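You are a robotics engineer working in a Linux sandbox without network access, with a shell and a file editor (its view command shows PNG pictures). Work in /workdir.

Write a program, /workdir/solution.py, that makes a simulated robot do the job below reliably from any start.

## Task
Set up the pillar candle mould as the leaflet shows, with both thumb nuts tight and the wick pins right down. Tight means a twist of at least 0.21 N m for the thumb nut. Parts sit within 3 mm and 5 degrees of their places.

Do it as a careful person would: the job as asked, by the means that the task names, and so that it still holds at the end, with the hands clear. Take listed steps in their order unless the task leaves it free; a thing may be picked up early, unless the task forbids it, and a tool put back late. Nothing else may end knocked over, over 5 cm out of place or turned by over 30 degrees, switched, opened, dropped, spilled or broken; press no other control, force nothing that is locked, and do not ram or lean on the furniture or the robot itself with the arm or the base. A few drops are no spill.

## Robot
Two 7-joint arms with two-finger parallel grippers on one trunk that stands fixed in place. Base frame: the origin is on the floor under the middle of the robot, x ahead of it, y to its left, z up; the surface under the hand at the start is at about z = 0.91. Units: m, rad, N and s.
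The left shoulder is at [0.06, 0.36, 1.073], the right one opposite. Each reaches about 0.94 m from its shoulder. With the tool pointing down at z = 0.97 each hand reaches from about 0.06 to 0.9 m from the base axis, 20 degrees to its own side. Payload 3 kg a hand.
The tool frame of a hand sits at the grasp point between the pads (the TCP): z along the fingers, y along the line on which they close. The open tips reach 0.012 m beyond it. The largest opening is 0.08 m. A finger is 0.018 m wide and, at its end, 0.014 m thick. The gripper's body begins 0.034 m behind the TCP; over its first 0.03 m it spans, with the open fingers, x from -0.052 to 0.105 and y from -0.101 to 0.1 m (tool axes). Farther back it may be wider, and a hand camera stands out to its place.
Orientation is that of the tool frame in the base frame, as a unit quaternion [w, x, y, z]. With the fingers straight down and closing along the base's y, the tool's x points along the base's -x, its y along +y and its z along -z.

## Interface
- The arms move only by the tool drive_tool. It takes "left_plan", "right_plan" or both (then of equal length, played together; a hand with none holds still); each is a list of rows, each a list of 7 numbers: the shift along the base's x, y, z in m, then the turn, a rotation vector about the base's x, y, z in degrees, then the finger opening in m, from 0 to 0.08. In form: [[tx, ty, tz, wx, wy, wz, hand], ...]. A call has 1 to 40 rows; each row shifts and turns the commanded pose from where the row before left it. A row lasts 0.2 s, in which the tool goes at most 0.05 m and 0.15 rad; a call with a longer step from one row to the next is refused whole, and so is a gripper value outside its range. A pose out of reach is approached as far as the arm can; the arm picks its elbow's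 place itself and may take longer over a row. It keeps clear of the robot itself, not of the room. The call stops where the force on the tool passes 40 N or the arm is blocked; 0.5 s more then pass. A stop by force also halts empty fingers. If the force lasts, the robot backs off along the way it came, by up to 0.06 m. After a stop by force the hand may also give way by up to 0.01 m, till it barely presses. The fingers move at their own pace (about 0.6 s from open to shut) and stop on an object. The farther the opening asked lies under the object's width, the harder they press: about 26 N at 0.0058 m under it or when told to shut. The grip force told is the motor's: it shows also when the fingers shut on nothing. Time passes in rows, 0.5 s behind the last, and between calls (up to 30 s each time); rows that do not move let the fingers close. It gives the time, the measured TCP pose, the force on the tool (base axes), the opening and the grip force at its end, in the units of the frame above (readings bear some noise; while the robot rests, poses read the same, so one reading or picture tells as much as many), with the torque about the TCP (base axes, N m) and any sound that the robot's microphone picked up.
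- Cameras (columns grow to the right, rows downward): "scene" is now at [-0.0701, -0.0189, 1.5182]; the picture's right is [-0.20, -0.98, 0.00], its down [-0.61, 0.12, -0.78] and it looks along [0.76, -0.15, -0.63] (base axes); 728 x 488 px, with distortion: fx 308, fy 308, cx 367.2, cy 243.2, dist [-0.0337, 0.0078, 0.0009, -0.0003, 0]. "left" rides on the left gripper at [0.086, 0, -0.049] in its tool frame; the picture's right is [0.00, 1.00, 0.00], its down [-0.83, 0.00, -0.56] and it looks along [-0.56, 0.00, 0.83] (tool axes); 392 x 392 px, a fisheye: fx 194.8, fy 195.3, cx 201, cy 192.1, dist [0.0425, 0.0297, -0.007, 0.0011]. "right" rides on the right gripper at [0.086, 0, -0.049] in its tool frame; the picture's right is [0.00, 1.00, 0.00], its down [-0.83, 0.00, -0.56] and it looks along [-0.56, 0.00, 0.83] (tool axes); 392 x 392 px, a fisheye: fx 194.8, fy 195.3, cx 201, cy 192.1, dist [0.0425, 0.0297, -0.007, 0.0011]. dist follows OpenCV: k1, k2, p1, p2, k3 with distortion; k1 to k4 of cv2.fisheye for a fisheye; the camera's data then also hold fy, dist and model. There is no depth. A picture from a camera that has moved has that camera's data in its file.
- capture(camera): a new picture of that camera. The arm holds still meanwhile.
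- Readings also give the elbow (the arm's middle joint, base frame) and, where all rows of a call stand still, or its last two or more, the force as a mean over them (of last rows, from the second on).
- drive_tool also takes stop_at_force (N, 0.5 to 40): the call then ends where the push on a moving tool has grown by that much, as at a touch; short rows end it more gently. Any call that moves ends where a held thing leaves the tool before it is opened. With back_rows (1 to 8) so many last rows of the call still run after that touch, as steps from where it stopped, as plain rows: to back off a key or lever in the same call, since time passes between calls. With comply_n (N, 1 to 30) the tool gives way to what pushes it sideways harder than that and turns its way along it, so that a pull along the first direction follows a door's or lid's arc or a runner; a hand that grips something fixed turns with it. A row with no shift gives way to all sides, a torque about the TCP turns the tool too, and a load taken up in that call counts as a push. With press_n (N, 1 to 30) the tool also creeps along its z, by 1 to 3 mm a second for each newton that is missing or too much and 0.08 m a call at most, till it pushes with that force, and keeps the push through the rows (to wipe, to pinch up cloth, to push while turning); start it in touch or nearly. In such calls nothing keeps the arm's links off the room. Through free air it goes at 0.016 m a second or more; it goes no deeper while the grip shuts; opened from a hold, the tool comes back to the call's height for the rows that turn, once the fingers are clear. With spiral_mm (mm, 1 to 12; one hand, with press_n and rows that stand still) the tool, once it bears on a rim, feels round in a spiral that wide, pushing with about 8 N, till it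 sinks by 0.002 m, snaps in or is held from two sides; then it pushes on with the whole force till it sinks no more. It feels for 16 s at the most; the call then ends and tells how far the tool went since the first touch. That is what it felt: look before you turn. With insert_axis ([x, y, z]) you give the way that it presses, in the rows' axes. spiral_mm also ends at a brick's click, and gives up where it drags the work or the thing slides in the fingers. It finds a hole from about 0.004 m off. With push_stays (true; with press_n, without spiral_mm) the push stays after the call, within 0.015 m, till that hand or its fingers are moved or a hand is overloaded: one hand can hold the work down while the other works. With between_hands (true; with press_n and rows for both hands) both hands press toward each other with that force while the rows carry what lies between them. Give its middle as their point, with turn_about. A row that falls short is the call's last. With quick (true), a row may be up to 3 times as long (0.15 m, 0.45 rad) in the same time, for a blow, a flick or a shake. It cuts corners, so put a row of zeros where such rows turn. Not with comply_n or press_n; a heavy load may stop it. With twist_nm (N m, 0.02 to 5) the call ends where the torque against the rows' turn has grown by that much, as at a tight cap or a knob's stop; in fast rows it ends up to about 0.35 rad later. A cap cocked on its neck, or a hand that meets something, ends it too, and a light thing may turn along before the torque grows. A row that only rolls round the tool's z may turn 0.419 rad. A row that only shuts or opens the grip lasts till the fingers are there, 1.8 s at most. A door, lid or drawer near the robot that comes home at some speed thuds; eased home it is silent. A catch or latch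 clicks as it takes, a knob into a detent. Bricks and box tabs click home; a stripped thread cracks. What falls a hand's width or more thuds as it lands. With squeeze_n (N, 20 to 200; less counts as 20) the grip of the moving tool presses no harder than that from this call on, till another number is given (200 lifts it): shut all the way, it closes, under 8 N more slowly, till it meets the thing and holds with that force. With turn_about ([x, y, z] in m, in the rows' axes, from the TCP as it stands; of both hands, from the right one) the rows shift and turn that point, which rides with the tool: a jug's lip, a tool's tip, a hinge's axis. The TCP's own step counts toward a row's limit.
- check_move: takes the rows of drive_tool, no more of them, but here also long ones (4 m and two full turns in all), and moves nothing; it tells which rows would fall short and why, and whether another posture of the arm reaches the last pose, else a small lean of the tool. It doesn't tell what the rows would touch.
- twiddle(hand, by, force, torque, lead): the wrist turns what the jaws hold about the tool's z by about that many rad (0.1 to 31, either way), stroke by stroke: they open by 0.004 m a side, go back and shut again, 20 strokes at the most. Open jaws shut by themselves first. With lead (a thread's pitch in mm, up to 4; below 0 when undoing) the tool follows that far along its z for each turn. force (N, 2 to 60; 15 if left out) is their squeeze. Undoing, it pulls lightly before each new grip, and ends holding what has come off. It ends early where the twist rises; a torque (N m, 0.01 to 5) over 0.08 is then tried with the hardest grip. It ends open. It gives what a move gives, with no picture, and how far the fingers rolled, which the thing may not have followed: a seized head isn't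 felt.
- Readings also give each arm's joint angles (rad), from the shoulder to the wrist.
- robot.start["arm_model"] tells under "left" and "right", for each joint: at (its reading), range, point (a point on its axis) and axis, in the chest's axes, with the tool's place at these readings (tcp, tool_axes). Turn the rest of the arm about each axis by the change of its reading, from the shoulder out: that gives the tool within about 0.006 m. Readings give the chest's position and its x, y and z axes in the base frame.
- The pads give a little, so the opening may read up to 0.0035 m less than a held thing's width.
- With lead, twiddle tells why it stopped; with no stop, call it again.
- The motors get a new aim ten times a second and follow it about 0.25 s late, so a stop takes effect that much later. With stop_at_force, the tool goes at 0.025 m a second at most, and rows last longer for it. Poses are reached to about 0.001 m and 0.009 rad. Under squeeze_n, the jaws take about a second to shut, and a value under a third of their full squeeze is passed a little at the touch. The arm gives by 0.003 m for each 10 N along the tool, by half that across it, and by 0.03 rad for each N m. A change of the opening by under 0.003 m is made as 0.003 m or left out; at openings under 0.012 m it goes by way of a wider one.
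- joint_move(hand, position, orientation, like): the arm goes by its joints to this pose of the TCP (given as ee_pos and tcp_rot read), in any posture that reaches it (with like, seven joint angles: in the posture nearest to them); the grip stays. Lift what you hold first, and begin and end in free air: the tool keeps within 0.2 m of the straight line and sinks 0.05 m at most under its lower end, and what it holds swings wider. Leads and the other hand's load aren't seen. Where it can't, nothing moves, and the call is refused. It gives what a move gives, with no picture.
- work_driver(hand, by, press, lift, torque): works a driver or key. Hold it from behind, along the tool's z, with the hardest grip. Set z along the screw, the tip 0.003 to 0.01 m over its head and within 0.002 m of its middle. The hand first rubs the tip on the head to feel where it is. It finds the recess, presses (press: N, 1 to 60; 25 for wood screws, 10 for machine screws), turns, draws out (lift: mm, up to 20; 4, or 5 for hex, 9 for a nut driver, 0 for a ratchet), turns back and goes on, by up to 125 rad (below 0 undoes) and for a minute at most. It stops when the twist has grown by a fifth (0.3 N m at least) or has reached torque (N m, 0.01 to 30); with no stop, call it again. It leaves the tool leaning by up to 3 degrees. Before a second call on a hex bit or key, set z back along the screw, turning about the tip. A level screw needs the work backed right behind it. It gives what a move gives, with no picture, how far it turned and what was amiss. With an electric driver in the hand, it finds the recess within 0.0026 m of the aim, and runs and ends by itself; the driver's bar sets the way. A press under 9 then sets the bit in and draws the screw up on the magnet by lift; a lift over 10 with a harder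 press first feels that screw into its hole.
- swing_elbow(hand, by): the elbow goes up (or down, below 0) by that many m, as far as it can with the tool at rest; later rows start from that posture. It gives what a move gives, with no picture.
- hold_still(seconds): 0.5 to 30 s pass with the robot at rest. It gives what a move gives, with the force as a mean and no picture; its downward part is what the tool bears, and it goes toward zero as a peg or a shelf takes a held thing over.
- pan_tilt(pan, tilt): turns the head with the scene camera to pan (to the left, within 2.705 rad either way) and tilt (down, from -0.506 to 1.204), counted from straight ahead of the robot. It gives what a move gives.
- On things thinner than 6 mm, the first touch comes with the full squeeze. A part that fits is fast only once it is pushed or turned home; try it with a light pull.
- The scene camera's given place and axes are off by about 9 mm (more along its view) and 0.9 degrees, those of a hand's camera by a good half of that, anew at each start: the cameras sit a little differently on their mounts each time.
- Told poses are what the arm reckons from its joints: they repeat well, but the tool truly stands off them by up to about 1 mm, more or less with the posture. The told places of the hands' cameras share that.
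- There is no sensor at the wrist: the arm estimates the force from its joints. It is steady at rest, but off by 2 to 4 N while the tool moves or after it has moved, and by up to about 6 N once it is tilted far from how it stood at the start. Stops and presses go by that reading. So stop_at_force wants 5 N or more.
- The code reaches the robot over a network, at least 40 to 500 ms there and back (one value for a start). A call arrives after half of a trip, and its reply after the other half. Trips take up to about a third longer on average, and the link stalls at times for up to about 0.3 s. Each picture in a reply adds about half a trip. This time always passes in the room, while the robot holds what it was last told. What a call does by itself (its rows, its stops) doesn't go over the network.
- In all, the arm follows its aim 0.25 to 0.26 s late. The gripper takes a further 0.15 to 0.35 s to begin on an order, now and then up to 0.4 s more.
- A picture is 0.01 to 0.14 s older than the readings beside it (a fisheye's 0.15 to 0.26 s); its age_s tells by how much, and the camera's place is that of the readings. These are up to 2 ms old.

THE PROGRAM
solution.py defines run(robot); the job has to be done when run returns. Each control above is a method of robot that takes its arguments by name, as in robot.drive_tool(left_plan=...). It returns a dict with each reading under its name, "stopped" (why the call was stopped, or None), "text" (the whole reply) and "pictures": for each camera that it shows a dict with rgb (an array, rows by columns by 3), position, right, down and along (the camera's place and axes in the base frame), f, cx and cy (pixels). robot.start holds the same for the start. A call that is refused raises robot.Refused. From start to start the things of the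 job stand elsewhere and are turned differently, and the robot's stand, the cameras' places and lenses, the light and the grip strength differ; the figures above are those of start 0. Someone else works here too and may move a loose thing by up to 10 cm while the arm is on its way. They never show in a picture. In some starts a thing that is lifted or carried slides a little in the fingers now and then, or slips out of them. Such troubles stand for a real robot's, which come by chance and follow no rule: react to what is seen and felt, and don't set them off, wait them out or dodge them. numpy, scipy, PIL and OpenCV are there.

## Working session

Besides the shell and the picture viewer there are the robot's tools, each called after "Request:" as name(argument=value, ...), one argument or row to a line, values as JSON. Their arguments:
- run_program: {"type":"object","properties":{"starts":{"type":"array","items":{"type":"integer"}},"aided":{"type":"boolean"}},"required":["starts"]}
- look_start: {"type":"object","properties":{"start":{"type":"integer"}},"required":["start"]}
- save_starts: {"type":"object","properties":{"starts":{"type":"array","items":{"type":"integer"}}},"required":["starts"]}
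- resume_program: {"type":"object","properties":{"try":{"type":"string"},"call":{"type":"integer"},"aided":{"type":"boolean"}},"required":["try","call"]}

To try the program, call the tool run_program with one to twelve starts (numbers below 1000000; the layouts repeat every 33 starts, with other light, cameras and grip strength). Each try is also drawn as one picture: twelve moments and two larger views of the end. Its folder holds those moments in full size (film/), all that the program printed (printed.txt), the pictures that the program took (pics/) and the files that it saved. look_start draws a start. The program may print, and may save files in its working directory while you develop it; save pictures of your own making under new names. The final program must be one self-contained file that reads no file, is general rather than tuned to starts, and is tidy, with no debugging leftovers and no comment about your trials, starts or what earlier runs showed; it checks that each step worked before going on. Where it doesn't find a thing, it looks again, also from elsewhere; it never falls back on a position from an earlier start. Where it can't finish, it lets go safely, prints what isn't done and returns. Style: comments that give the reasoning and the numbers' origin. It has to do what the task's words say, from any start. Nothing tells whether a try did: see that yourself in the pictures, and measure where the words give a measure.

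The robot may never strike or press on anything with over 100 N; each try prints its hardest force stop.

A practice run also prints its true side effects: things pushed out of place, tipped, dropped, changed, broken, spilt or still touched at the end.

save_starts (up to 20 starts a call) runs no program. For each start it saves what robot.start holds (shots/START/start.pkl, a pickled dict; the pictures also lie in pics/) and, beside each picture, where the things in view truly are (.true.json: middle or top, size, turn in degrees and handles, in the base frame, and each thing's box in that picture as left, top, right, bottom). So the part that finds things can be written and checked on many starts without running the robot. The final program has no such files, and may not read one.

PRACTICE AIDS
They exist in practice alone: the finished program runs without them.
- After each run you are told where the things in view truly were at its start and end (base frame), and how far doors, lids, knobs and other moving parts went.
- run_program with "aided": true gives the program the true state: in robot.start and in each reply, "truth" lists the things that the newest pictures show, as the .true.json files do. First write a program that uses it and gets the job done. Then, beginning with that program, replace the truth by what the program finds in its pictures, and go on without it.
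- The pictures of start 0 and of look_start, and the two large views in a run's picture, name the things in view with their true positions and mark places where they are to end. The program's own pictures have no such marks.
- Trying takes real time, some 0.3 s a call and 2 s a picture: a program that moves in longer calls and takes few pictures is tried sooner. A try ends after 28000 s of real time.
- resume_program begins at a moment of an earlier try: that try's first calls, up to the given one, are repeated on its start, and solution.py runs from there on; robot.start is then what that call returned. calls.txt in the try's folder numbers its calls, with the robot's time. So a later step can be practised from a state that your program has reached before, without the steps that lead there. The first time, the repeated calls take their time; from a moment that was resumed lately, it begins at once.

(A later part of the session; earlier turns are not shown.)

```bash
cd /workdir && cat src/30*.py
```

```text
# ---------------------------------------------------------------------------------------------
# Moving.  A pose is x, y, z, yaw, lean, roll; lean raises the camera's side of the hand.
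# ---------------------------------------------------------------------------------------------
SHOULDER = {"left": np.array([0.06, 0.36, 1.073]), "right": np.array([0.06, -0.36, 1.073])}
DOWN = np.diag([-1.0, 1.0, -1.0])                  # the tool's axes with the fingers straight down
UP, YAW = np.eye(6)[2:4]
YAW_RANGE = 152                                    # either way from middle_yaw; the last joint has 164
WRIST_REACH = 0.712                                # from the shoulder to the wrist, elbow nearly straight
LINK_RADIUS = 0.06
OVERHEAD = TABLE + STUD_HEIGHT + 0.015             # only the leaflet stands taller than this


def tool_axes(pose):
    return Rotation.from_euler("ZYX", pose[3:], degrees=True).as_matrix() @ DOWN


def middle_yaw(side, point):
    """The yaw at which the last joint is in the middle of its range: the hands sit at 45 degrees on it."""
    return heading(point[:3] - SHOULDER[side]) + (45 if side == "right" else -45)


def pose_of(side, point, axes):
    angles = Rotation.from_matrix(axes @ DOWN).as_euler("ZYX", degrees=True)
    middle = middle_yaw(side, point)
    return np.array([*point, middle + wrap(angles[0] - middle), *angles[1:]])


def wrist_of(side, pose, axes):
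    """The middle of the wrist's hinge, and its axis: 0.207 behind the TCP and 0.088 aside (arm model)."""
    back = pose[:3] - 0.207 * axes[:, 2]
    hinge = unit(np.cross(Z, back - SHOULDER[side]))
    return back - 0.088 * unit(np.cross(axes[:, 2], hinge)), hinge


def spare_reach(side, pose):
    return WRIST_REACH - np.linalg.norm(wrist_of(side, pose, tool_axes(pose))[0] - SHOULDER[side])


def wrist_allows(side, pose):
    """A strong lean takes from the last joint's range, and towards the shoulder it folds the hand onto the forearm."""
    inward = tool_axes(pose)[:, 2] @ unit((SHOULDER[side] - pose[:3]) * [1, 1, 0])
    outward_lean = np.degrees(np.arcsin(-inward))
    sideways = np.sqrt(max(pose[4] ** 2 - outward_lean ** 2, 0))
    return outward_lean > -42 and abs(pose[3] - middle_yaw(side, pose)) <= YAW_RANGE + 6 - max(sideways - 35, 0)


def hold_of(part, point, axes):
    """A part's place and axes in the frame of a tool at this point and with these axes."""
    return (part.p - point) @ axes, axes.T @ part.R


def drawn_in(side, pose, by):
    return pose + by * np.append(unit((SHOULDER[side] - pose[:3]) * [1, 1, 0]), [0, 0, 0])


def within_reach(side, pose):
    """The pose, drawn in towards the shoulder as far as the arm's length demands."""
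    for _ in range(3):
        pose = drawn_in(side, pose, max(-spare_reach(side, pose), 0))
    return pose


def load_box(part, hold):
    skin = part.moved(*hold).cloud()[:, :3]
    return tuple(np.stack([skin.min(0), skin.max(0)], 1).ravel())


def clearance(side, pose, boxes, balls):
    """The least gap between the room (balls, and the worktop) and the hand (boxes) or forearm."""
    axes, boxes = tool_axes(pose), np.array(boxes)
    centres, halves = (boxes[:, 1::2] + boxes[:, ::2]) / 2, (boxes[:, 1::2] - boxes[:, ::2]) / 2
    lows = pose[2] + centres @ axes[2] - halves @ abs(axes[2])
    gaps = [lows[:len(HAND_BODY)].min() - TABLE]
    balls = balls[balls[:, 2] + balls[:, 3] > lows.min()]      # what lies under the fingertips is not in the way
    near = balls[np.linalg.norm(balls[:, :2] - pose[:2], axis=1) < 0.2]
    if len(near):
        q = abs(((near[:, :3] - pose[:3]) @ axes)[:, None] - centres) - halves
        gaps.append(((np.linalg.norm(np.maximum(q, 0), axis=2) + np.minimum(q.max(2), 0)).min(1) - near[:, 3]).min())
    wrist, hinge = wrist_of(side, pose, axes)
    inward, back = unit(SHOULDER[side] - wrist), pose[:3] - 0.207 * axes[:, 2]
    links = np.array([back, (back + wrist) / 2] + [wrist + a * inward + b * hinge for a in (0, 0.08, 0.16) for b in (-0.06, 0, 0.06)])
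    gaps.append(links[:, 2].min() - LINK_RADIUS - TABLE)
    high = balls[balls[:, 2] > links[:, 2].min() - LINK_RADIUS - 0.03]
    if len(high):
        gaps.append(np.linalg.norm(high[:, None, :3] - links, axis=2).min() - LINK_RADIUS)
    return min(gaps)


def steps_between(start, end, stride, degrees=7.5):
    """Poses after start up to end; a row may go 0.05 m and 8.6 degrees."""
    count = int(np.ceil(max(np.linalg.norm((end - start)[:3]) / stride, np.linalg.norm((end - start)[3:]) / degrees, 1)))
    return list(np.linspace(start, end, count + 1)[1:])


class Mishap(Exception):
    """A step did not go as meant: it is time to look where everything is."""

    def __init__(self, what, lost=None):
        super().__init__(what)
        self.lost = lost           # the part, if any, that may be anywhere now


class GiveUp(Exception):
    """The job cannot go on."""


class Arm:
    def __init__(self, robot, side):
        self.robot, self.side = robot, side
        self.mount = np.zeros(6)                   # the camera's offset from its told seat; found by fit
        self.held, self.hold = None, None          # the part in the fingers; its place and axes in the tool frame
        self.read(robot.start)
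        self.aim, self.opening = self.pose, float(np.clip(self.width, 0, 0.08))

    def read(self, reply):
        w, *xyz = reply[f"{self.side}_tcp_rot"]
        self.pose = pose_of(self.side, np.array(reply[f"{self.side}_ee_pos"]), Rotation.from_quat([*xyz, w]).as_matrix())
        self.width, self.twist = reply[f"{self.side}_width"], reply[f"{self.side}_wrist_torque"][2]
        if self.held:
            self.carry(tool_axes(self.pose))

    def carry(self, axes):
        self.held.p, self.held.R = self.pose[:3] + axes @ self.hold[0], axes @ self.hold[1]

    def boxes(self):
        """The hand with what it holds."""
        if not self.held:
            return HAND_BODY + finger_boxes(self.opening)
        return HAND_BODY + finger_boxes(self.width) + [load_box(self.held, self.hold)]

    def follow(self, poses, opening=None, degrees=8.4, **options):
        """Drive through poses, a row each where that is allowed.  False where the robot stopped or fell short."""
        self.opening = self.opening if opening is None else float(opening)
        poses = [p for a, b in zip([self.aim] + poses, poses) for p in steps_between(a, b, 0.049, degrees)]
        for first in range(0, len(poses), 40):
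            chain = [self.aim] + poses[first:first + 40]
            rows = [[*(b - a)[:3], *Rotation.from_matrix(tool_axes(b) @ tool_axes(a).T).as_rotvec(degrees=True), self.opening]
                    for a, b in zip(chain, chain[1:])]
            reply = self.robot.drive_tool(**{f"{self.side}_plan": np.round(rows, 6).tolist()}, **options)
            self.read(reply)
            short = bool(reply["stopped"]) or "out of reach" in reply["text"]
            self.aim = self.pose if short else chain[-1]       # the robot, too, takes up again from where it stands
            if self.held and (self.width < self.held.width - 0.007 or "left the tool" in reply["text"]):
                part, self.held = self.held, None
                raise Mishap(f"the {part.name} slipped out of the fingers", part)
            if short:
                return False
        return True

    def go(self, pose, stride=0.04, rest=0, opening=None, **options):
        return self.follow(steps_between(self.aim, pose, stride) + [pose] * rest, opening, **options)

    def fingers(self, opening, **options):
        """The first row lasts until the fingers are there; the others let them settle."""
        self.follow([self.aim] * 3, opening, **options)

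    def spin(self, degrees):
        """Turn about the tool's own axis, which a row may do by 24 degrees."""
        self.follow([self.aim + degrees * YAW], degrees=23)

    def settle(self, pose):
        """Friction in the joints leaves the tool up to 1 mm and half a degree short: aim past the pose."""
        for _ in range(4):
            miss = pose - self.pose
            if np.linalg.norm(miss[:3]) < 0.00035 and np.linalg.norm(miss[3:]) < 0.2:
                break
            self.go(self.aim + (0.7 if np.linalg.norm(miss[:3]) < 0.001 else 1.0) * miss, stride=0.01, rest=2)

    def look(self):
        """A picture; the last move has to have ended at rest, as the picture is up to 0.26 s old."""
        view = View(self.robot.capture(camera=self.side)["pictures"][self.side], self.pose[:3], self.width, self.mount)
        if self.held:
            self.carry(view.tool)
        return view

    def travel(self, pose, balls, opening=None):
        """Up, across and down to pose, by the lowest of a few routes that is clear."""
        def lowest(at):
            return min(np.array(np.meshgrid(b[0:2], b[2:4], b[4:6])).reshape(3, -1).T.dot(tool_axes(at)[2]).min() for b in boxes)

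        def leg(corners, stride):
            return [within_reach(self.side, p) for a, b in zip(corners, corners[1:]) if abs(b - a).max() > 1e-4
                    for p in steps_between(a, b, stride)]

        def margin(corners):
            return min(clearance(self.side, p, boxes, balls) for p in leg(corners, 0.035) + corners[-1:])

        boxes, routes = self.boxes(), []
        base = max(OVERHEAD - min(lowest(self.aim), lowest(pose)), min(self.aim[2], pose[2]))
        for height in base + np.array([0, 0.04, 0.08]):
            start, end = (within_reach(self.side, np.array([*p[:2], max(p[2], height), *p[3:]])) for p in (self.aim, pose))
            # Drawn in towards the shoulder, the hand is off the leaflet and can turn whatever its lean.
            routes += [[start, drawn_in(self.side, start, by), drawn_in(self.side, end, by), end] for by in (0, 0.06, 0.12, 0.2)]
        route = next((r for r in routes if margin(r) > 0.01), None) or max(routes, key=margin)
        up, down = (leg(ends, 0.025) for ends in ([self.aim, np.array([*self.aim[:2], *route[0][2:]])],
                                                  [np.array([*pose[:2], *route[-1][2:]]), pose]))
        # The arm follows a row late, so a row's rest keeps it from cutting the corners.
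        if up and not self.follow(up + up[-1:]):
            raise Mishap("the hand was stopped on its way up")
        self.follow(leg(route, 0.04) + route[-1:] * 2 + down + [pose] * 2, opening)
        if np.linalg.norm((self.pose - pose)[:3]) > 0.015:
            raise Mishap("the hand did not get where it was sent")
```

```bash
cd /workdir && cat src/40*.py; echo ------------; cat src/50*.py
```

```text
# ---------------------------------------------------------------------------------------------
# Knowing where everything is
# ---------------------------------------------------------------------------------------------
# Viewpoints 0.26 m over the worktop.  They face all ways, which shows up the cameras' offsets.
LOOKOUTS = {"left": [(0.58, 0.10, 1.18, -110, 10, 0), (0.70, 0.10, 1.17, -195, 30, 0)],
            "right": [(0.60, -0.42, 1.18, 0, 0, 0), (0.63, -0.20, 1.18, 5, 0, 0), (0.58, 0.0, 1.18, 20, 0, 0),
                      (0.62, 0.0, 1.17, 120, 15, 0), (0.68, 0.0, 1.17, 205, 30, 0), (0.74, -0.20, 1.17, 190, 30, 0),
                      (0.72, -0.42, 1.17, 175, 30, 0)]}
MORE_LOOKOUTS = [(0.55, -0.50, 1.14, 90, 25, 0), (0.72, -0.45, 1.14, 90, 20, 0), (0.55, -0.25, 1.14, 90, 25, 0),
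                 (0.70, -0.18, 1.14, -60, 20, 0), (0.55, 0.0, 1.14, -60, 25, 0), (0.68, 0.02, 1.14, -60, 20, 0)]
PARK = {"left": np.array([0.36, 0.42, 1.24, -40, 0, 0.0]), "right": np.array([0.36, -0.42, 1.24, 40, 0, 0.0])}
FOUND = 0.66                                       # a look-alike has at most half to two thirds of a part's outline
SEEN = 0.5                                         # a part is where it was thought if this share of it shows


def motions_of(thing):
    return SLIDE if thing.solids[0].round else SLIDE_AND_TURN


def identify(views, wanted, grid, known):
    """Put those of the wanted things (all of one colour) that the views show where they stand."""
    options = []
    for _, guess in seek(views, wanted[len(wanted) // 2], grid, known, 2 * len(wanted) + 1):
        if guess.kind == "tube":                   # told apart by their width alone
            variants = [tube.moved(guess.p) for tube in wanted]
        else:
            variants = [guess] + [guess.moved(guess.p, turn(Z, 180) @ guess.R)] * (guess.kind == "plate")
        for variant in variants:
            fit(views, [([variant], motions_of(variant))], known + [variant], (7, 4, 2.5, 2))
        options += variants
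    found = []
    for option in sorted(options, key=lambda option: -option.support):
        thing = next((t for t in wanted if t.size == option.size and t not in found), None)
        if thing and option.support > FOUND and all(np.linalg.norm(option.p - other.p) > 0.025 for other in found):
            thing.p, thing.R, thing.support = option.p, option.R, option.support
            found.append(thing)
    note('identify', wanted[0].name, ' '.join(f'{o.support:.2f}' + '*' * any(o.p is t.p for t in found) for o in sorted(options, key=lambda o: -o.support)[:len(wanted) + 2]))
    return found


class Bench:
    """The arms, and all that is known of the things on the worktop."""

    def __init__(self, robot):
        self.arms = {side: Arm(robot, side) for side in SHOULDER}
        self.plate, self.bar, self.holder = Thing("plate"), Thing("bar"), Thing("holder")
        self.cones, self.tubes = ([Thing(kind, size) for size in SIZES] for kind in ("cone", "tube"))
        self.nuts, self.pins = [Thing("nut") for _ in STUD_AT], [Thing("pin") for _ in SIZES]
        self.scene = []                            # everything found so far
        self.stack = [self.plate]                  # the plate and what has been put on it
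        self.grid = Map()

    def balls(self, without=()):
        return np.vstack([thing.cloud() for thing in self.scene if thing not in without])

    def park(self, arm):
        if np.linalg.norm((arm.aim - PARK[arm.side])[:3]) > 0.02:
            arm.travel(PARK[arm.side], self.balls([arm.held]))

    def tour(self, arm, poses):
        views = []
        for pose in poses:
            arm.go(np.array(pose, float), rest=2, opening=0.08)
            views.append(arm.look())
        return views

    def survey(self):
        """Find every thing, and with them the true seats of both hand cameras."""
        left, right = self.arms["left"], self.arms["right"]
        mounts = [left.mount, right.mount]
        views = [View(arm.robot.start["pictures"][arm.side], arm.pose[:3], arm.width, arm.mount) for arm in (left, right)]
        views += self.tour(left, LOOKOUTS["left"])
        left.go(PARK["left"])
        views += self.tour(right, LOOKOUTS["right"])
        marks = []
        for thing in self.cones + [self.bar, self.holder]:     # bold colours show even through a cm of error
            marks += [guess for score, guess in seek(views, thing, self.grid, marks) if score > 0.4]
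        fit(views, [([mark], motions_of(mark)) for mark in marks], marks, (14, 10, 7, 5, 3, 2), mounts)
        self.grid.find_top(views)
        if self.find_all(views):
            views += self.tour(right, MORE_LOOKOUTS)
            if missing := self.find_all(views):
                raise GiveUp("I cannot find the " + ", ".join(missing))
        # The plate takes every part, so it gets four close looks from all round.
        for yaw, lean in ((135, 25), (55, 10), (-25, -10), (-105, 15)):
            pose = np.array([*self.plate.p[:2], OVERHEAD + 0.025, middle_yaw("right", self.plate.p) + yaw, lean, 0])
            if spare_reach("right", pose) > 0 and clearance("right", pose, right.boxes(), self.balls()) > 0.01:
                right.travel(pose, self.balls())
                views.append(right.look())
        parts = [thing for thing in self.scene if thing.kind != "leaflet"]
        fit(views, [([thing], motions_of(thing)) for thing in parts], self.scene, (4, 3, 2, 2), mounts)
        note('mounts', left.mount, right.mount)

    def find_all(self, views):
        """Add to the scene what the views show; give the names of what is still missing."""
        missing = []
        if not any(thing.kind == "leaflet" for thing in self.scene):
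            leaflet = find_leaflet(views)
            self.scene += [leaflet] if leaflet else []
            missing += [] if leaflet else ["leaflet"]
        for things in [[cone] for cone in self.cones] + [[self.bar], [self.holder], [self.plate], self.nuts, self.tubes]:
            wanted = [thing for thing in things if thing not in self.scene]
            self.scene += identify(views, wanted, self.grid, self.scene) if wanted else []
            missing += [thing.name for thing in wanted if thing not in self.scene]
        for pin, foot in zip(self.pins, PINS_IN_HOLDER):
            if pin not in self.scene and self.holder in self.scene:
                pin.p, pin.R = self.holder.world(foot), self.holder.R @ turn(Z, 90)
                fit(views, [([pin], SLIDE)], self.scene + [pin], (6, 4, 2.5, 2))
                self.scene += [pin] * int(pin.support > 0.4)
                note('pin', pin.support, (pin.p - self.holder.world(foot)) @ self.holder.R)
            missing += ["wick pin"] * (pin not in self.scene)
        return missing

    def loose(self):
        return [thing for thing in self.cones + self.tubes + [self.bar] + self.nuts
                if thing in self.scene and thing not in self.stack]

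    def free_places(self, part):
        """Copies of a part, standing on bare worktop: first those that are far from all else and easy to reach."""
        others = [thing for thing in self.scene if thing is not part]
        gap = np.min([self.grid.distance(thing.moved(thing.p * [1, 1, 0] + TABLE * Z)) for thing in others if thing.kind != "leaflet"], 0)
        gap = np.minimum(gap, self.grid.distance(self.plate) - 0.03)               # the hand has to work there
        # No further right or back than the things have shown the worktop to be flat; 1 cm in from its edges.
        leaflet = next(thing for thing in others if thing.kind == "leaflet")
        flat = self.grid.top & (self.grid.xy[..., 1] > min(thing.p[1] for thing in others)) & (self.grid.xy[..., 0] < leaflet.p[0] - 0.04)
        gap = np.minimum(gap, 3 * (CELL * cv2.distanceTransform(flat.astype(np.uint8), cv2.DIST_L2, 5) - 0.01))
        spots, options = self.grid.xy[::8, ::8].reshape(-1, 2), []
        for yaw in [0] if part.solids[0].round else range(0, 180, 15):
            skin = part.moved((0, 0, 0), turn(Z, yaw)).cloud()[::3, :2]
            least = sample(gap.astype(np.float32), (spots[:, None] + skin - self.grid.xy[0, 0]) / CELL).min(1)
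            far = np.linalg.norm(spots - SHOULDER["right"][:2], axis=1)
            merit = np.minimum(least, 0.05) - 0.3 * np.maximum(far - 0.72, 0) - 0.03 * np.linalg.norm(spots - part.p[:2], axis=1)
            options += [(m, spot, yaw) for m, spot, room in zip(merit, spots, least) if room > 0.012]
        return (part.moved([*spot, TABLE], turn(Z, yaw)) for _, spot, yaw in sorted(options, key=lambda option: -option[0]))

    def find_again(self, arm, round_):
        """Look about, first round a place and then everywhere, for whatever is not where it was thought."""
        for other in self.arms.values():
            if other is not arm:
                self.park(other)
        centre = SHOULDER[arm.side] + (round_ - SHOULDER[arm.side]) * min(1, 0.7 / np.linalg.norm(round_ - SHOULDER[arm.side]))
        near = [np.array([*centre[:2], 1.14, middle_yaw(arm.side, centre) + yaw, lean, 0]) for yaw, lean in ((-130, 25), (-45, 5), (45, 5), (130, 25))]
        views = []
        for eyes, poses in ((arm, near), (self.arms["right"], LOOKOUTS["right"]), (self.arms["right"], MORE_LOOKOUTS)):
            if eyes is not arm:
                self.park(arm)
            for pose in np.array(poses, float):
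                if spare_reach(eyes.side, pose) > 0 and clearance(eyes.side, pose, eyes.boxes(), self.balls()) > 0.01:
                    eyes.travel(pose, self.balls(), 0.08)
                    views.append(eyes.look())
            stood = self.plate.moved(self.plate.p)
            things = [thing for thing in self.scene if thing.kind != "leaflet" and thing not in self.stack[1:]]
            for thing in things:
                copy = thing.moved(thing.p)
                copy.rims = thing.rims
                fit(views, [([copy], motions_of(copy))], [other for other in self.scene if other is not thing] + [copy], (4, 2.5, 2))
                if copy.sighted > 30 and copy.support < 0.4:
                    note('gone', thing.name, copy.support, copy.sighted)
                    self.scene.remove(thing)
            missing = self.find_all(views)
            if self.plate in self.scene:
                self.move_stack(stood, [self.plate])
            if not missing:
                return
        raise GiveUp("I cannot find the " + ", ".join(missing))

    def move_stack(self, before, leaders):
        """The first of the leaders has been found to have moved from before: the rest of the stack goes along."""
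        for thing in self.stack:
            if thing not in leaders:
                thing.p, thing.R = leaders[0].world(before.local(thing.p)), leaders[0].R @ before.R.T @ thing.R

    def sight_stack(self, view, leaders=None):
        """Bring the stack's place up to date.  Seen from the hand's present posture, the arm's errors cancel."""
        leaders = leaders or self.stack
        copies = [thing.moved(thing.p) for thing in self.stack]
        fit([view], [(leaders, SLIDE_AND_TURN)], self.scene, (6, 4, 2.5, 2))
        before = copies[self.stack.index(leaders[0])]
        self.move_stack(before, leaders)
        sighted = sum(thing.sighted for thing in leaders)
        support = sum(thing.support * thing.sighted for thing in leaders) / max(sighted, 1)
        note('stack', (leaders[0].p - before.p)[:2] * 1000, wrap(heading(leaders[0].R[:, 0]) - heading(before.R[:, 0])), support, sighted)
        if support < 0.4:
            for thing, copy in zip(self.stack, copies):
                thing.p, thing.R = copy.p, copy.R
            if sighted > 30:
                raise Mishap("the plate is not where it was")
------------


# ---------------------------------------------------------------------------------------------
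# Choosing grasps
# ---------------------------------------------------------------------------------------------
class Grip(NamedTuple):
    tips: float        # the fingertips' height over the part's foot
    squeeze: float     # N
    leans: tuple       # for fitting it, best first; 10 shows the camera a little more of the seat
    entry: float       # how high over its seat the foot first meets what it has to pass


GRIPS = {"cone": Grip(0.0072, 20, (10, 0, 20, -10, 30), PLATE_HEIGHT - CONE_SEAT),     # tips just over the plate
         "tube": Grip(0.057, 30, (10, 0, 20, -10, 30, -20), CONE_HEIGHT - FLANGE_HEIGHT),   # palm just over the rim
         "bar": Grip(0.002, 40, (10, 0, 20, -10), STUD_HEIGHT - BAR_SEAT),
         "nut": Grip(0.002, 30, (0, 10, -10), STUD_HEIGHT - NUT_SEAT - THREAD),
         "pin": Grip(PIN_SHAFT + 0.0015, 30, (10, 0, -10, 20, -20), PIN_SHAFT)}
FERRY_LEANS = (10, 0, 20, 30, -10, -20, 35, 40, 45, 50, 55)      # leaning outwards lengthens the reach
FALLEN_LEANS = (45, 40, 35, 30, 20, 10, 0, -10, -20, -25, -30)   # as far as the worktop may let the hand lean
ROOMY = 0.010          # more clearance than this is no better
SNUG = 0.002           # with less, it pays to make room first
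TIGHT = -0.002         # the least that will do: the hand's boxes are 2 to 4 mm larger than the hand


def opening_for(part, wide):
    """Wide to take a part up, as its place is less sure then; barely open to let go among its neighbours."""
    return min(part.width + (0.015 if part.kind == "pin" else 0.022) * (1 if wide else 0.5), 0.08)


def stands(part):
    """Upright on the worktop or, for a pin, in its holder."""
    return part.tilt < 5 and part.p[2] < TABLE + (0.008 if part.kind == "pin" else 0.002)


class Grasp(NamedTuple):
    room: float        # the hand's clearance
    side: str
    pose: np.ndarray
    hold: tuple


def grasp_pose(part, yaw, lean, along=0.0):
    """The pose that holds a part, along its length by so much, with the fingertips at their height."""
    dip = 0.012 * np.cos(np.radians(lean)) + 0.009 * abs(np.sin(np.radians(lean)))
    point = part.middle + along * part.R[:, 2 if part.solids[0].round else 0]
    if part.tilt > 25:
        return np.array([*point[:2], max(point[2], part.heights()[0] + 0.0015 + dip), yaw, lean, 0])
    if lean > 42:      # at full stretch, hold it with the ends of the pads
        point = point + (0.008 if part.kind == "tube" else 0.003) * turn(Z, yaw) @ X
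    return np.array([*point[:2], point[2] - part.solids[0].centre[2] + GRIPS[part.kind].tips + dip, yaw, lean, 0])


def put_pose(side, hold, place, yaw):
    """The pose at about this yaw that brings a part, so held, to a place; a round one may be turned there."""
    axes = place.R @ hold[1].T
    off = yaw - heading(np.cross(axes[:, 1], Z))
    axes = turn(Z, off if place.solids[0].round else 180 * round(off / 180)) @ axes
    pose = pose_of(side, place.centred(place.middle, axes @ hold[1]).p - axes @ hold[0], axes)
    pose[3] = yaw + wrap(pose[3] - yaw)
    return pose


def yaws_at(side, point, along=None):
    """The yaws that the last joint allows at a point: all round, or the two along a direction."""
    middle = middle_yaw(side, point)
    if along is None:
        return middle + np.arange(-YAW_RANGE, YAW_RANGE + 1, 4.0)
    return middle + wrap(heading(along) - middle + np.array([0, 180]))


def ranked(side, part, poses, hold_at, balls, opening, rise):
    """The grasps at those poses that are within reach and have room, the best first.

    The way straight up counts too, which at full stretch goes on a slant towards the shoulder.
    """
    boxes, options = HAND_BODY + finger_boxes(opening), []
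    balls = balls[np.linalg.norm(balls[:, :2] - poses[0][:2], axis=1) < 0.45]
    for pose in poses:
        spare = min(spare_reach(side, pose), spare_reach(side, pose + rise * UP))
        if spare > 0 and wrist_allows(side, pose):
            bonus = 0.1 * min(spare, 0.03) - 1e-5 * abs(pose[3] - middle_yaw(side, pose))
            options.append((min(clearance(side, pose, boxes, balls), ROOMY), bonus, pose))
    checked = []
    for room, bonus, pose in sorted(options, key=lambda option: -option[0] - option[1]):
        while checked and checked[0][0] >= room + bonus:
            yield checked.pop(0)[1]
        if room >= TIGHT:
            hold = hold_at(pose)
            for height in (0.02, 0.04, 0.065, 0.09, 0.12):
                lifted = within_reach(side, pose + height * UP)
                room = min(room, clearance(side, lifted, boxes, balls))
                if height > 0.05 and np.linalg.norm(lifted[:2] - pose[:2]) > 0.002:
                    room = min(room, clearance(side, lifted, boxes + [load_box(part, hold)], balls) + 0.004)
            if room >= TIGHT:
                checked = sorted(checked + [(room + bonus, Grasp(room, side, pose, hold))], key=lambda option: -option[0])
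    yield from (grasp for _, grasp in checked)


def takes(side, part, lean, balls, along=0.0):
    """The grasps that pick a part up.

    The fingers close level, across the bar and square to the axis of a tilted part.  On a pin in the
    holder they close along the holder, which is the way it leans there, and so set it upright.
    """
    tilted = part.solids[0].round and part.has_heading
    direction = part.R[:, 2] if tilted else part.R[:, 0] if part.kind in ("bar", "pin") else None
    poses = [grasp_pose(part, yaw, lean, along) for yaw in yaws_at(side, part.middle, direction)]
    if part.tilt > 25:     # the palm must not meet the part itself
        poses = [pose for pose in poses if clearance(side, pose, HAND_BODY, part.cloud()) > 0]
    rise = 0.05 if part.kind == "pin" else 0.02
    return ranked(side, part, poses, lambda pose: hold_of(part, pose[:3], tool_axes(pose)), balls,
                  opening_for(part, True), rise) if poses else iter(())


def best_put(side, hold, place, balls, rise):
    """The best grasp that brings a part, so held, to a place, or None."""
    yaws = yaws_at(side, place.middle, None if place.solids[0].round else place.R[:, 0])
    poses = [put_pose(side, hold, place, yaw) for yaw in yaws]
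    return next(ranked(side, place, poses, lambda pose: hold, balls, opening_for(place, False), rise), None)


def usual_put(place, lean, balls):
    """The same for the right hand at a part's seat, with the part held in the usual way."""
    pose = grasp_pose(place, heading(place.R[:, 0]), lean)
    return best_put("right", hold_of(place, pose[:3], tool_axes(pose)), place, balls, GRIPS[place.kind].entry + 0.003)


def best_of(options):
    """Of (room, ...) options, best first: a later one has to win by 1 mm for each place further down."""
    best, best_merit = None, -np.inf
    for rank, option in enumerate(options):
        if ROOMY - 0.001 * rank <= best_merit:
            break
        if option and option[0] - 0.001 * rank > best_merit:
            best, best_merit = option, option[0] - 0.001 * rank
    return best


def direct_plan(part, seated, balls):
    """(room, take, put) for the right hand to fit a part in one go, or None."""
    def option(lean):
        plans = [(take, best_put("right", take.hold, seated, balls, GRIPS[part.kind].entry + 0.003))
                 for take in islice(takes("right", part, lean, balls), 1 if stands(part) else 2)]
        return max(((min(take.room, put.room), take, put) for take, put in plans if put), key=lambda plan: plan[0], default=None)

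    return best_of(map(option, GRIPS[part.kind].leans if part.tilt < 25 else FALLEN_LEANS))


def any_grasp(part, balls):
    """(room, take, how the part is let go) to move a part about on the worktop with either hand, or None."""
    sides = sorted(SHOULDER, key=lambda side: np.linalg.norm(part.p - SHOULDER[side]))
    if part.tilt > 25 and part.solids[0].round:
        return righting(sides, part, balls)
    if part.kind == "bar":
        ways = [(lean, along) for along in (0, 0.03, -0.03, 0.06, -0.06) for lean in (10, 0)]
    else:
        ways = [(lean, 0.0) for lean in FERRY_LEANS]
    options = [(abs(lean - 10) + 600 * abs(along), next(takes(side, part, lean, balls, along), None))
               for side in sides for lean, along in ways]
    take = best_of(take for _, take in sorted(options, key=lambda option: option[0]) if take)
    return take and (take.room, take, part.resting(np.eye(3)))


def turned_down(part, hold, cost):
    """(cost, part) for the lean in which to let a held part go on the worktop, by a cost of its tilt then.

    Where the hand would touch first, a light part may drop by 12 mm; a millimetre of that costs a degree.
    """
    options = []
    for lean in np.arange(-55, 66, 2.5):
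        pose = np.array([*part.middle, 0, lean, 0])
        place = part.resting(tool_axes(pose) @ hold[1])
        pose[:3] = place.p - tool_axes(pose) @ hold[0]
        fingers = min(pose[2] + np.dot(corner, tool_axes(pose)[2]) for corner in ((0.009, 0, 0.012), (-0.009, 0, 0.012)))
        drop = max(0.005 - clearance("right", pose, HAND_BODY, np.zeros((0, 4))), TABLE + 0.002 - fingers, 0)
        if drop < (0.002 if part.kind == "tube" else 0.012):
            options.append((cost(place.tilt) + 1000 * drop + 0.02 * abs(lean), place.moved(place.p + drop * Z)))
    return min(options, key=lambda option: option[0], default=(np.inf, None))


def righting(sides, part, balls):
    """Like any_grasp, for a fallen part: the hand leans one way to take it and the other way to let it go.

    That turns it by up to 90 degrees, so one that is upside down goes onto its side first.
    """
    options = []
    for side in sides:
        for along in (0.025, -0.025) if part.kind == "tube" else (0.0,):       # a tube is held near its future top
            for take in (take for lean in FALLEN_LEANS for take in islice(takes(side, part, lean, balls, along), 2)):
                cost, place = turned_down(part, take.hold, lambda tilt: 180 - tilt if along < 0 else tilt)
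                options.append((cost + 2000 * max(0.004 - take.room, 0), take, place))
    cost, take, place = min(options, key=lambda option: option[0], default=(np.inf, None, None))
    return (take.room, take, place) if cost < np.inf else None
```

```bash
cd /workdir && cat src/60*.py
```

```text
# ---------------------------------------------------------------------------------------------
# The job
# ---------------------------------------------------------------------------------------------
TIGHT_TWIST = 0.38                 # N m: the 0.21 asked for, and nearly three times the scatter of its measure
GIVE = np.degrees(0.03)            # by so much the arm yields for each N m, as described
# Where to try next, along the hand's x and y, if a part meets the rim.  The camera looks along x,
# so it is least sure that way; the chamfers catch from 1.5 mm off.
NUDGES = 0.002 * np.array([(0, 0), (0, 0), (1, 0), (-1, 0), (0, 1), (0, -1), (2, 0), (-2, 0)])


class Job(Bench):
    def __init__(self, robot):
        super().__init__(robot)
        self.hand = self.arms["right"]
        self.order = self.cones + self.tubes + [self.bar] + self.nuts + self.pins      # the leaflet's
        for parts, height in ((self.cones, CONE_SEAT), (self.tubes, TUBE_SEAT), (self.pins, PIN_SEAT)):
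            for part, size in zip(parts, SIZES):
                part.seat = np.array([POCKET_AT[size], 0, height])
        self.bar.seat = np.array([0, 0, BAR_SEAT])
        for nut, x in zip(self.nuts, STUD_AT):
            nut.seat = np.array([x, 0, NUT_SEAT + THREAD])
        self.tight = False

    def seated(self, part):
        return part.moved(self.plate.world(part.seat), self.plate.R)

    def work(self):
        self.survey()
        for cone in self.cones:
            self.install(cone)
        self.persist(self.free_the_bar)
        for part in self.tubes + [self.bar]:
            self.install(part)
        self.clamp()
        for pin in self.pins:
            self.install(pin)

    def persist(self, step, *arguments):
        """Do a step; after a mishap, free the hand, look what has become of things and begin it anew."""
        for _ in range(7):
            try:
                for arm in self.arms.values():
                    if arm.held:
                        self.set_down(arm)
                return step(*arguments)
            except Mishap as mishap:
                print(f"Trying again: {mishap}.")
                note('MISHAP', mishap)
                arm = min(self.arms.values(), key=lambda arm: -np.linalg.norm((arm.aim - PARK[arm.side])[:3]))
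                if not arm.held:
                    self.find_again(arm, arm.pose[:3])
        raise GiveUp("the same step keeps going wrong")

    # ---- moving parts about on the worktop

    def take(self, part, grasp):
        """Pick a part up, looking at it from just above and again from between the open fingers."""
        arm, grip = self.arms[grasp.side], GRIPS[part.kind]
        for other in self.arms.values():
            if other is not arm:
                self.park(other)
        turned = grasp.pose[3] - heading(part.R[:, 0])
        above = (part.middle[2] + part.solids[0].half[2] - part.p[2] - grip.tips + 0.02) * UP
        arm.travel(grasp.pose + above, self.balls(), opening_for(part, True))
        self.sight(arm, part, (12, 7, 4, 2))
        pose = grasp_pose(part, grasp.pose[3] + wrap(heading(part.R[:, 0]) + turned - grasp.pose[3]), grasp.pose[4], grasp.along)
        arm.go(pose + above)
        arm.go(pose, stride=0.005, rest=2, stop_at_force=8)
        if arm.pose[2] > pose[2] + 0.003:
            raise Mishap(f"the fingers met something beside the {part.name}")
        self.sight(arm, part, (8, 5, 3, 2))
        arm.settle(grasp_pose(part, grasp.pose[3] + wrap(heading(part.R[:, 0]) + turned - grasp.pose[3]), grasp.pose[4], grasp.along))
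        arm.fingers(0.0, squeeze_n=grip.squeeze)
        note('grip', part.name, arm.side, grasp.room, pose[3:], arm.width)
        if not self.grips(arm, part):
            arm.fingers(opening_for(part, True))
            raise Mishap(f"the fingers did not close on the {part.name}")
        view = self.sight(arm, part, (6, 4, 2.5, 2), strict=False)
        arm.note_hold(part, view)
        note('hold', arm.hold[0] * 1000, part.support, part.sighted)
        arm.go(arm.aim + (0.055 if part.kind == "pin" else 0.02) * UP, stride=0.015)      # straight out of its place

    def sight(self, arm, part, reaches, strict=True):
        view, before = arm.look(), part.moved(part.p)
        fit([view], [([part], motions_of(part))], self.scene, reaches)
        note('sight', part.name, (part.p - before.p)[:2] * 1000, part.support, part.sighted)
        if part.support < SEEN or np.linalg.norm(part.p - before.p) > 0.012:
            part.p, part.R = before.p, before.R
            if strict:
                raise Mishap(f"the {part.name} is not where it was")
        return view

    @staticmethod
    def grips(arm, part):
        return -0.0045 < arm.width - width_of(part) < 0.002      # the pads give by up to 3.5 mm

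    def check_hold(self, arm):
        """Look at the part in the fingers; a Mishap if it is gone or has slid."""
        part = arm.held
        if arm.width < width_of(part) - 0.008:
            arm.held = None
            self.scene.remove(part)
            raise Mishap(f"the {part.name} slipped out of the fingers")
        view = arm.look()
        copy = part.moved(part.p)
        motions = [[*view.tool[:, 0], 0, 0, 0], [*view.tool[:, 1], 0, 0, 0]] + [[0, 0, 0, *view.tool[:, 2]]] * (part.kind == "bar")
        fit([view], [([copy], np.array(motions))], [thing for thing in self.scene if thing is not part] + [copy], (6, 4, 2.5, 2))
        note('held', part.name, (copy.p - part.p) @ view.tool * 1000, copy.support, copy.sighted, arm.width)
        if part.kind != "pin" and (copy.support < 0.35 or np.linalg.norm(copy.p - part.p) > 0.003):
            raise Mishap(f"the {part.name} has slid in the fingers")
        return view

    @staticmethod
    def pose_to_put(arm, place, yaw):
        """The pose at about this yaw in which the held part stands just like place."""
        axes = place.R @ arm.hold[1].T
        off = yaw - heading((axes @ DOWN)[:, 0])
        axes = turn(Z, off if place.solids[0].round else 180 * round(off / 180)) @ axes
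        pose = pose_of(arm.side, place.p - axes @ arm.hold[0], axes)
        pose[3] = yaw + wrap(pose[3] - yaw)
        return pose

    def let_go(self, arm, rise):
        part, arm.held = arm.held, None
        arm.fingers(opening_for(part, False))
        arm.go(arm.aim + rise * UP, stride=0.012, rest=2)

    def find_place(self, part, side, lean, along, keep_clear):
        """Where a hand can set a part down so that the right one can fit it later, off the keep_clear grasps."""
        now, later = self.balls([part]), self.balls_at_turn_of(part, leave=False)
        for place, _ in zip(self.free_places(part), range(400)):
            if all(clearance(g.side, g.pose, HAND_BODY + finger_boxes(0.08), place.cloud()) > 0.008 for g in keep_clear):
                put = best_grasp(side, place, lean, now, False, along)
                if put.room > 0.004 and best_grasp("right", place, GRIPS[part.kind].leans[0], later, True).room > 0.004:
                    return place, put.pose[3]
        raise GiveUp(f"there is no room to set the {part.name} down")

    def set_down(self, arm, place=None, yaw=None):
        """Stand the held part on the worktop, feeling for it."""
        part = arm.held
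        if place is None:
            place, yaw = self.find_place(part, arm.side, arm.aim[4], 0.0, [])
        pose = self.pose_to_put(arm, place, yaw)
        arm.travel(pose + 0.03 * UP, self.balls([part]))
        arm.go(pose + 0.008 * UP, stride=0.005, stop_at_force=7) and arm.go(pose - 0.01 * UP, stride=0.0015, stop_at_force=5)
        note('set down', part.name, place.p, (arm.pose - pose)[2])
        self.let_go(arm, 0.05)
        part.p, part.R = place.p, turn(Z, heading(part.R[:, 0]))
        self.sight(arm, part, (14, 8, 4, 2))

    def ferry(self, part, keep_clear=(), depth=0):
        """Move a part to a handier place, first moving what stands in the way of that."""
        grasp = any_grasp(part, self.balls([part]))
        if (grasp is None or grasp.room < SNUG) and depth < 2 and (ideal := any_grasp(part, self.balls(self.loose()))):
            self.make_way(part, [ideal, *keep_clear], depth + 1)
            grasp = any_grasp(part, self.balls([part]))
        if grasp is None:
            raise GiveUp(f"neither hand can get at the {part.name}")
        place, yaw = self.find_place(part, grasp.side, grasp.pose[4], grasp.along, keep_clear)
        note('FERRY', part.name, grasp.side, grasp.pose, grasp.room, 'to', place.p, yaw)
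        self.take(part, grasp)
        self.set_down(self.arms[grasp.side], place, yaw)

    def make_way(self, part, grasps, depth):
        """Move the loose parts that the first of the grasps would touch out of the way of them all."""
        for other in self.loose():
            boxes = HAND_BODY + finger_boxes(opening_for(part, True))
            if other is not part and clearance(grasps[0].side, grasps[0].pose, boxes, other.cloud()) < min(grasps[0].room, 0.003):
                self.ferry(other, grasps, depth)

    def balls_at_turn_of(self, part, leave=True):
        """The room once the parts before this one are on their seats; unless they leave, they count twice."""
        earlier = [other for other in self.order[:self.order.index(part)] if other not in self.stack]
        return np.vstack([self.balls([part] + earlier * leave)] + [self.seated(other).cloud() for other in earlier])

    def free_the_bar(self):
        """The hand spans 10 cm either side of the bar; if the tubes will stand within that, move it now."""
        plan = direct_plan(self.bar, self.seated(self.bar), self.balls_at_turn_of(self.bar))
        if plan is None or plan[0] < 2 * SNUG:
            self.ferry(self.bar)

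    # ---- fitting parts

    def install(self, part):
        self.persist(self.fit_part, part)

    def fit_part(self, part):
        for _ in range(3):
            plan = direct_plan(part, self.seated(part), self.balls([part]))
            if part.kind == "pin" or (plan and plan[0] > SNUG):
                break
            lean = GRIPS[part.kind].leans[0]
            if best_grasp("right", self.seated(part), lean, self.balls([part]), False).room < SNUG:
                self.make_way(part, [best_grasp("right", self.seated(part), lean, self.balls(self.loose()), False)], 0)
            else:
                self.ferry(part)
        if plan is None:
            raise GiveUp(f"the hand has no room to fit the {part.name}")
        self.take(part, plan[1])
        self.insert(part, plan[2][3])

    def insert(self, part, yaw):
        """Lower the held part onto its seat, stopping at a touch, and see that it stays there."""
        arm, entry = self.hand, GRIPS[part.kind].entry
        leaders = [self.bar] if part.kind == "pin" else None
        pose = self.pose_to_put(arm, self.seated(part), yaw)
        arm.travel(pose + (entry + 0.02) * UP, self.balls([part]))
        self.sight_stack(self.check_hold(arm), leaders)
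        for nudge in NUDGES:
            arm.go(self.pose_to_put(arm, self.seated(part), yaw) + (entry + 0.004) * UP, stride=0.004, rest=2, stop_at_force=8)
            self.sight_stack(self.check_hold(arm), leaders)
            pose = self.pose_to_put(arm, self.seated(part), yaw)
            pose[:2] += turn(Z, yaw)[:2, :2] @ nudge
            arm.settle(pose + (entry + 0.003) * UP)
            short = self.press_home(arm, pose, entry)
            note('insert', part.name, nudge, 'short', short * 1000, (arm.pose - pose)[:2] * 1000)
            if short < 0.0015:
                break
            arm.go(arm.aim + (entry + 0.004 - short) * UP, stride=0.008)
        else:
            raise Mishap(f"the {part.name} does not go in")
        self.let_go(arm, 0.045)
        place = self.seated(part)
        part.p, part.R = place.p, place.R
        self.stack.append(part)
        if part.kind == "cone":
            del self.plate.rims[part.seat[0]]
        if part.kind == "pin":
            self.bar.rims = {x: radius for x, radius in self.bar.rims.items() if x != part.seat[0]}
        view = arm.look()
        self.sight_stack(view, leaders)
        copy = part.moved(part.p)
        fit([view], [([copy], motions_of(copy))], [thing for thing in self.scene if thing is not part] + [copy], (6, 4, 2.5, 2))
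        note('PLACED', part.name, (copy.p - part.p)[:2] * 1000, copy.support, copy.sighted)

    @staticmethod
    def press_home(arm, pose, entry):
        """Go down to pose until something bears 6 N; give how far short of it the hand is left.

        A stop takes 0.25 s, so the rows are short where a touch is to be expected: at the entry and at the seat.
        """
        def lower(height, stride, force):
            return arm.go(arm.aim + (pose[2] + height - arm.pose[2]) * UP, stride=stride, rest=1, stop_at_force=force)

        free = lower(max(entry - 0.005, 0), 0.0015, 6)
        if free and entry > 0.02:
            free = lower(0.008, 0.004, 8)
        if free:
            lower(-0.0015, 0.0015, 6)
        for radius in (0.0008, 0.0012, 0.0016):
            short = arm.pose[2] - pose[2]
            if not 0.001 < short < entry - 0.0025:
                break
            # It is in but has caught: bear on it (3 mm make 10 N) and go round a small circle.
            note('rubs', short * 1000)
            middle = arm.aim - min(short + 0.001, 0.003) * UP
            ring = [middle + np.append(radius * turn(Z, angle) @ X, [0, 0, 0]) for angle in range(0, 361, 45)]
            arm.follow([middle] + ring + [middle], stop_at_force=20)
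            lower(-0.0015, 0.0015, 6)
        return arm.pose[2] - pose[2]

    # ---- the thumb nuts

    def clamp(self):
        """Run both nuts down and tighten them by turns: one tightened alone levers the bar up."""
        first, second = self.nuts
        self.install(first)
        self.persist(self.run_down, first, 0.0015)
        self.install(second)
        self.persist(self.run_down, second, 0.0015)
        self.persist(self.run_down, first, 0)
        self.persist(self.run_down, second, 0)
        held = 0                   # the stack may still settle, so go on until neither nut turns any more
        for nut in (second, first) * 4:
            held = 0 if self.persist(self.tighten, nut) else held + 1
            if held == 2:
                break
        self.tight = True

    def go_to_nut(self, nut):
        """Bring the open fingers round a nut on its stud, wound back for a stroke; give the stroke's angle."""
        arm, opening = self.hand, opening_for(nut, False)
        yaws = middle_yaw("right", nut.p) + np.arange(YAW_RANGE - 4, -YAW_RANGE, -8.0)
        boxes, balls = HAND_BODY + finger_boxes(opening), self.balls([nut, self.bar, self.plate])
        free = "".join("+" if clearance("right", grasp_pose(nut, yaw, 0), boxes, balls) > 0.002 else " " for yaw in yaws)
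        longest = max(free.split(" "), key=len)
        if len(longest) < 5:
            raise GiveUp("there is no room to turn the nut")
        yaw = yaws[free.index(longest)]
        if np.linalg.norm(arm.pose[:2] - nut.p[:2]) < 0.004 and arm.pose[2] < nut.p[2] + 0.02:
            arm.spin(yaw - arm.aim[3])
        else:
            arm.travel(grasp_pose(nut, yaw, 0) + 0.035 * UP, self.balls(), opening)
            self.sight_stack(arm.look())
        if not arm.go(grasp_pose(nut, yaw, 0), stride=0.005, rest=2, stop_at_force=8):
            raise Mishap("the fingers met something beside the nut")
        view = arm.look()
        self.sight_stack(view)
        fit([view], [([nut], np.eye(6)[[2]])], self.scene, (8, 5, 3, 2))
        note('nut', self.nuts.index(nut), self.gap(nut) * 1000, nut.support, nut.sighted, 8.0 * (len(longest) - 1))
        if nut.support < SEEN:
            raise Mishap("the nut does not show on its stud")
        arm.go(arm.aim + np.append(nut.p[:2] - arm.pose[:2], np.zeros(4)))
        return 8.0 * (len(longest) - 1)

    def gap(self, nut):
        return nut.p[2] - self.bar.p[2] - BAR_HEIGHT

    def stroke(self, nut, degrees):
        """Turn a nut with the lightest grip, in which the pads slip at about 0.13 N m, well short of tight."""
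        arm, sink = self.hand, PITCH * degrees / 360
        arm.fingers(0.0, squeeze_n=20)
        arm.go(arm.aim - sink / 2 * UP)            # a turning row may not shift: push a little first, pull a little last
        arm.spin(-degrees)
        note('stroke', degrees, arm.twist, (arm.pose - arm.aim)[3])
        arm.fingers(opening_for(nut, False))
        nut.p = nut.p - min(sink, max(self.gap(nut), 0)) * Z

    def run_down(self, nut, gap):
        """Turn a nut down until it is within gap of the bar; with no gap, until it bears on it."""
        for _ in range(40):
            sweep = self.go_to_nut(nut)
            if gap and self.gap(nut) <= gap:
                return
            left = (self.gap(nut) + (0 if gap else 0.0005)) / PITCH * 360      # the gap is seen to about 0.5 mm
            self.stroke(nut, sweep if gap else float(np.clip(left, 60, sweep)))
            if not gap and left <= sweep:
                return
        raise GiveUp("a nut does not run down its stud")

    def tighten(self, nut):
        """Turn a nut in small steps with a firm grip until it holds the twist; tell whether it had to turn.

        The nut has twelve flats.  Once it stands still the pads ride over its corners, every 30 degrees,
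        which limits the twist to about 0.5 N m: it is tight when two corners running have shown the twist.
        """
        arm, total = self.hand, 0
        for squeeze in (32, 32, 45):
            sweep = self.go_to_nut(nut)
            arm.go(arm.aim - 8 * YAW, rest=1)
            slack, peaks, curve = (arm.pose - arm.aim)[3], [], []
            arm.fingers(0.0, squeeze_n=squeeze)
            for turned in range(4, int(sweep) - 4, 4):
                arm.go(arm.aim - 4 * YAW, rest=1)
                # The told torque scatters by 0.09 N m; how far the arm yields is a second measure.
                twist = (arm.twist + ((arm.pose - arm.aim)[3] - slack) / GIVE) / 2
                curve.append(f'{arm.twist * 100:.0f}/{((arm.pose - arm.aim)[3] - slack) / GIVE * 100:.0f}/{arm.width * 1e4 - 280:.0f}')
                peaks += [turned] * int(twist > TIGHT_TWIST)
                if turned in peaks and any(26 < turned - earlier < 66 for earlier in peaks):
                    arm.fingers(opening_for(nut, False))
                    note('TIGHT', self.nuts.index(nut), twist, 'slack', slack, turned, ' '.join(curve))
                    return total + turned > 70
            arm.fingers(opening_for(nut, False))
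            note('not tight', ' '.join(curve))
            total += sweep
        raise GiveUp("a nut does not get tight")

    # ---- the end

    def withdraw(self):
        for arm in self.arms.values():
            if arm.held:
                self.set_down(arm)
            self.park(arm)


def run(robot):
    job = Job(robot)
    try:
        job.work()
    except (GiveUp, Mishap) as trouble:
        print(f"Stopping: {trouble}.")
        note('GIVE UP', trouble)
    job.withdraw()
    undone = [part.name for part in job.order if part not in job.stack] + ["tightening the nuts"] * (not job.tight)
    print("Not done: " + ", ".join(undone) if undone else "The mould is set up.")
```

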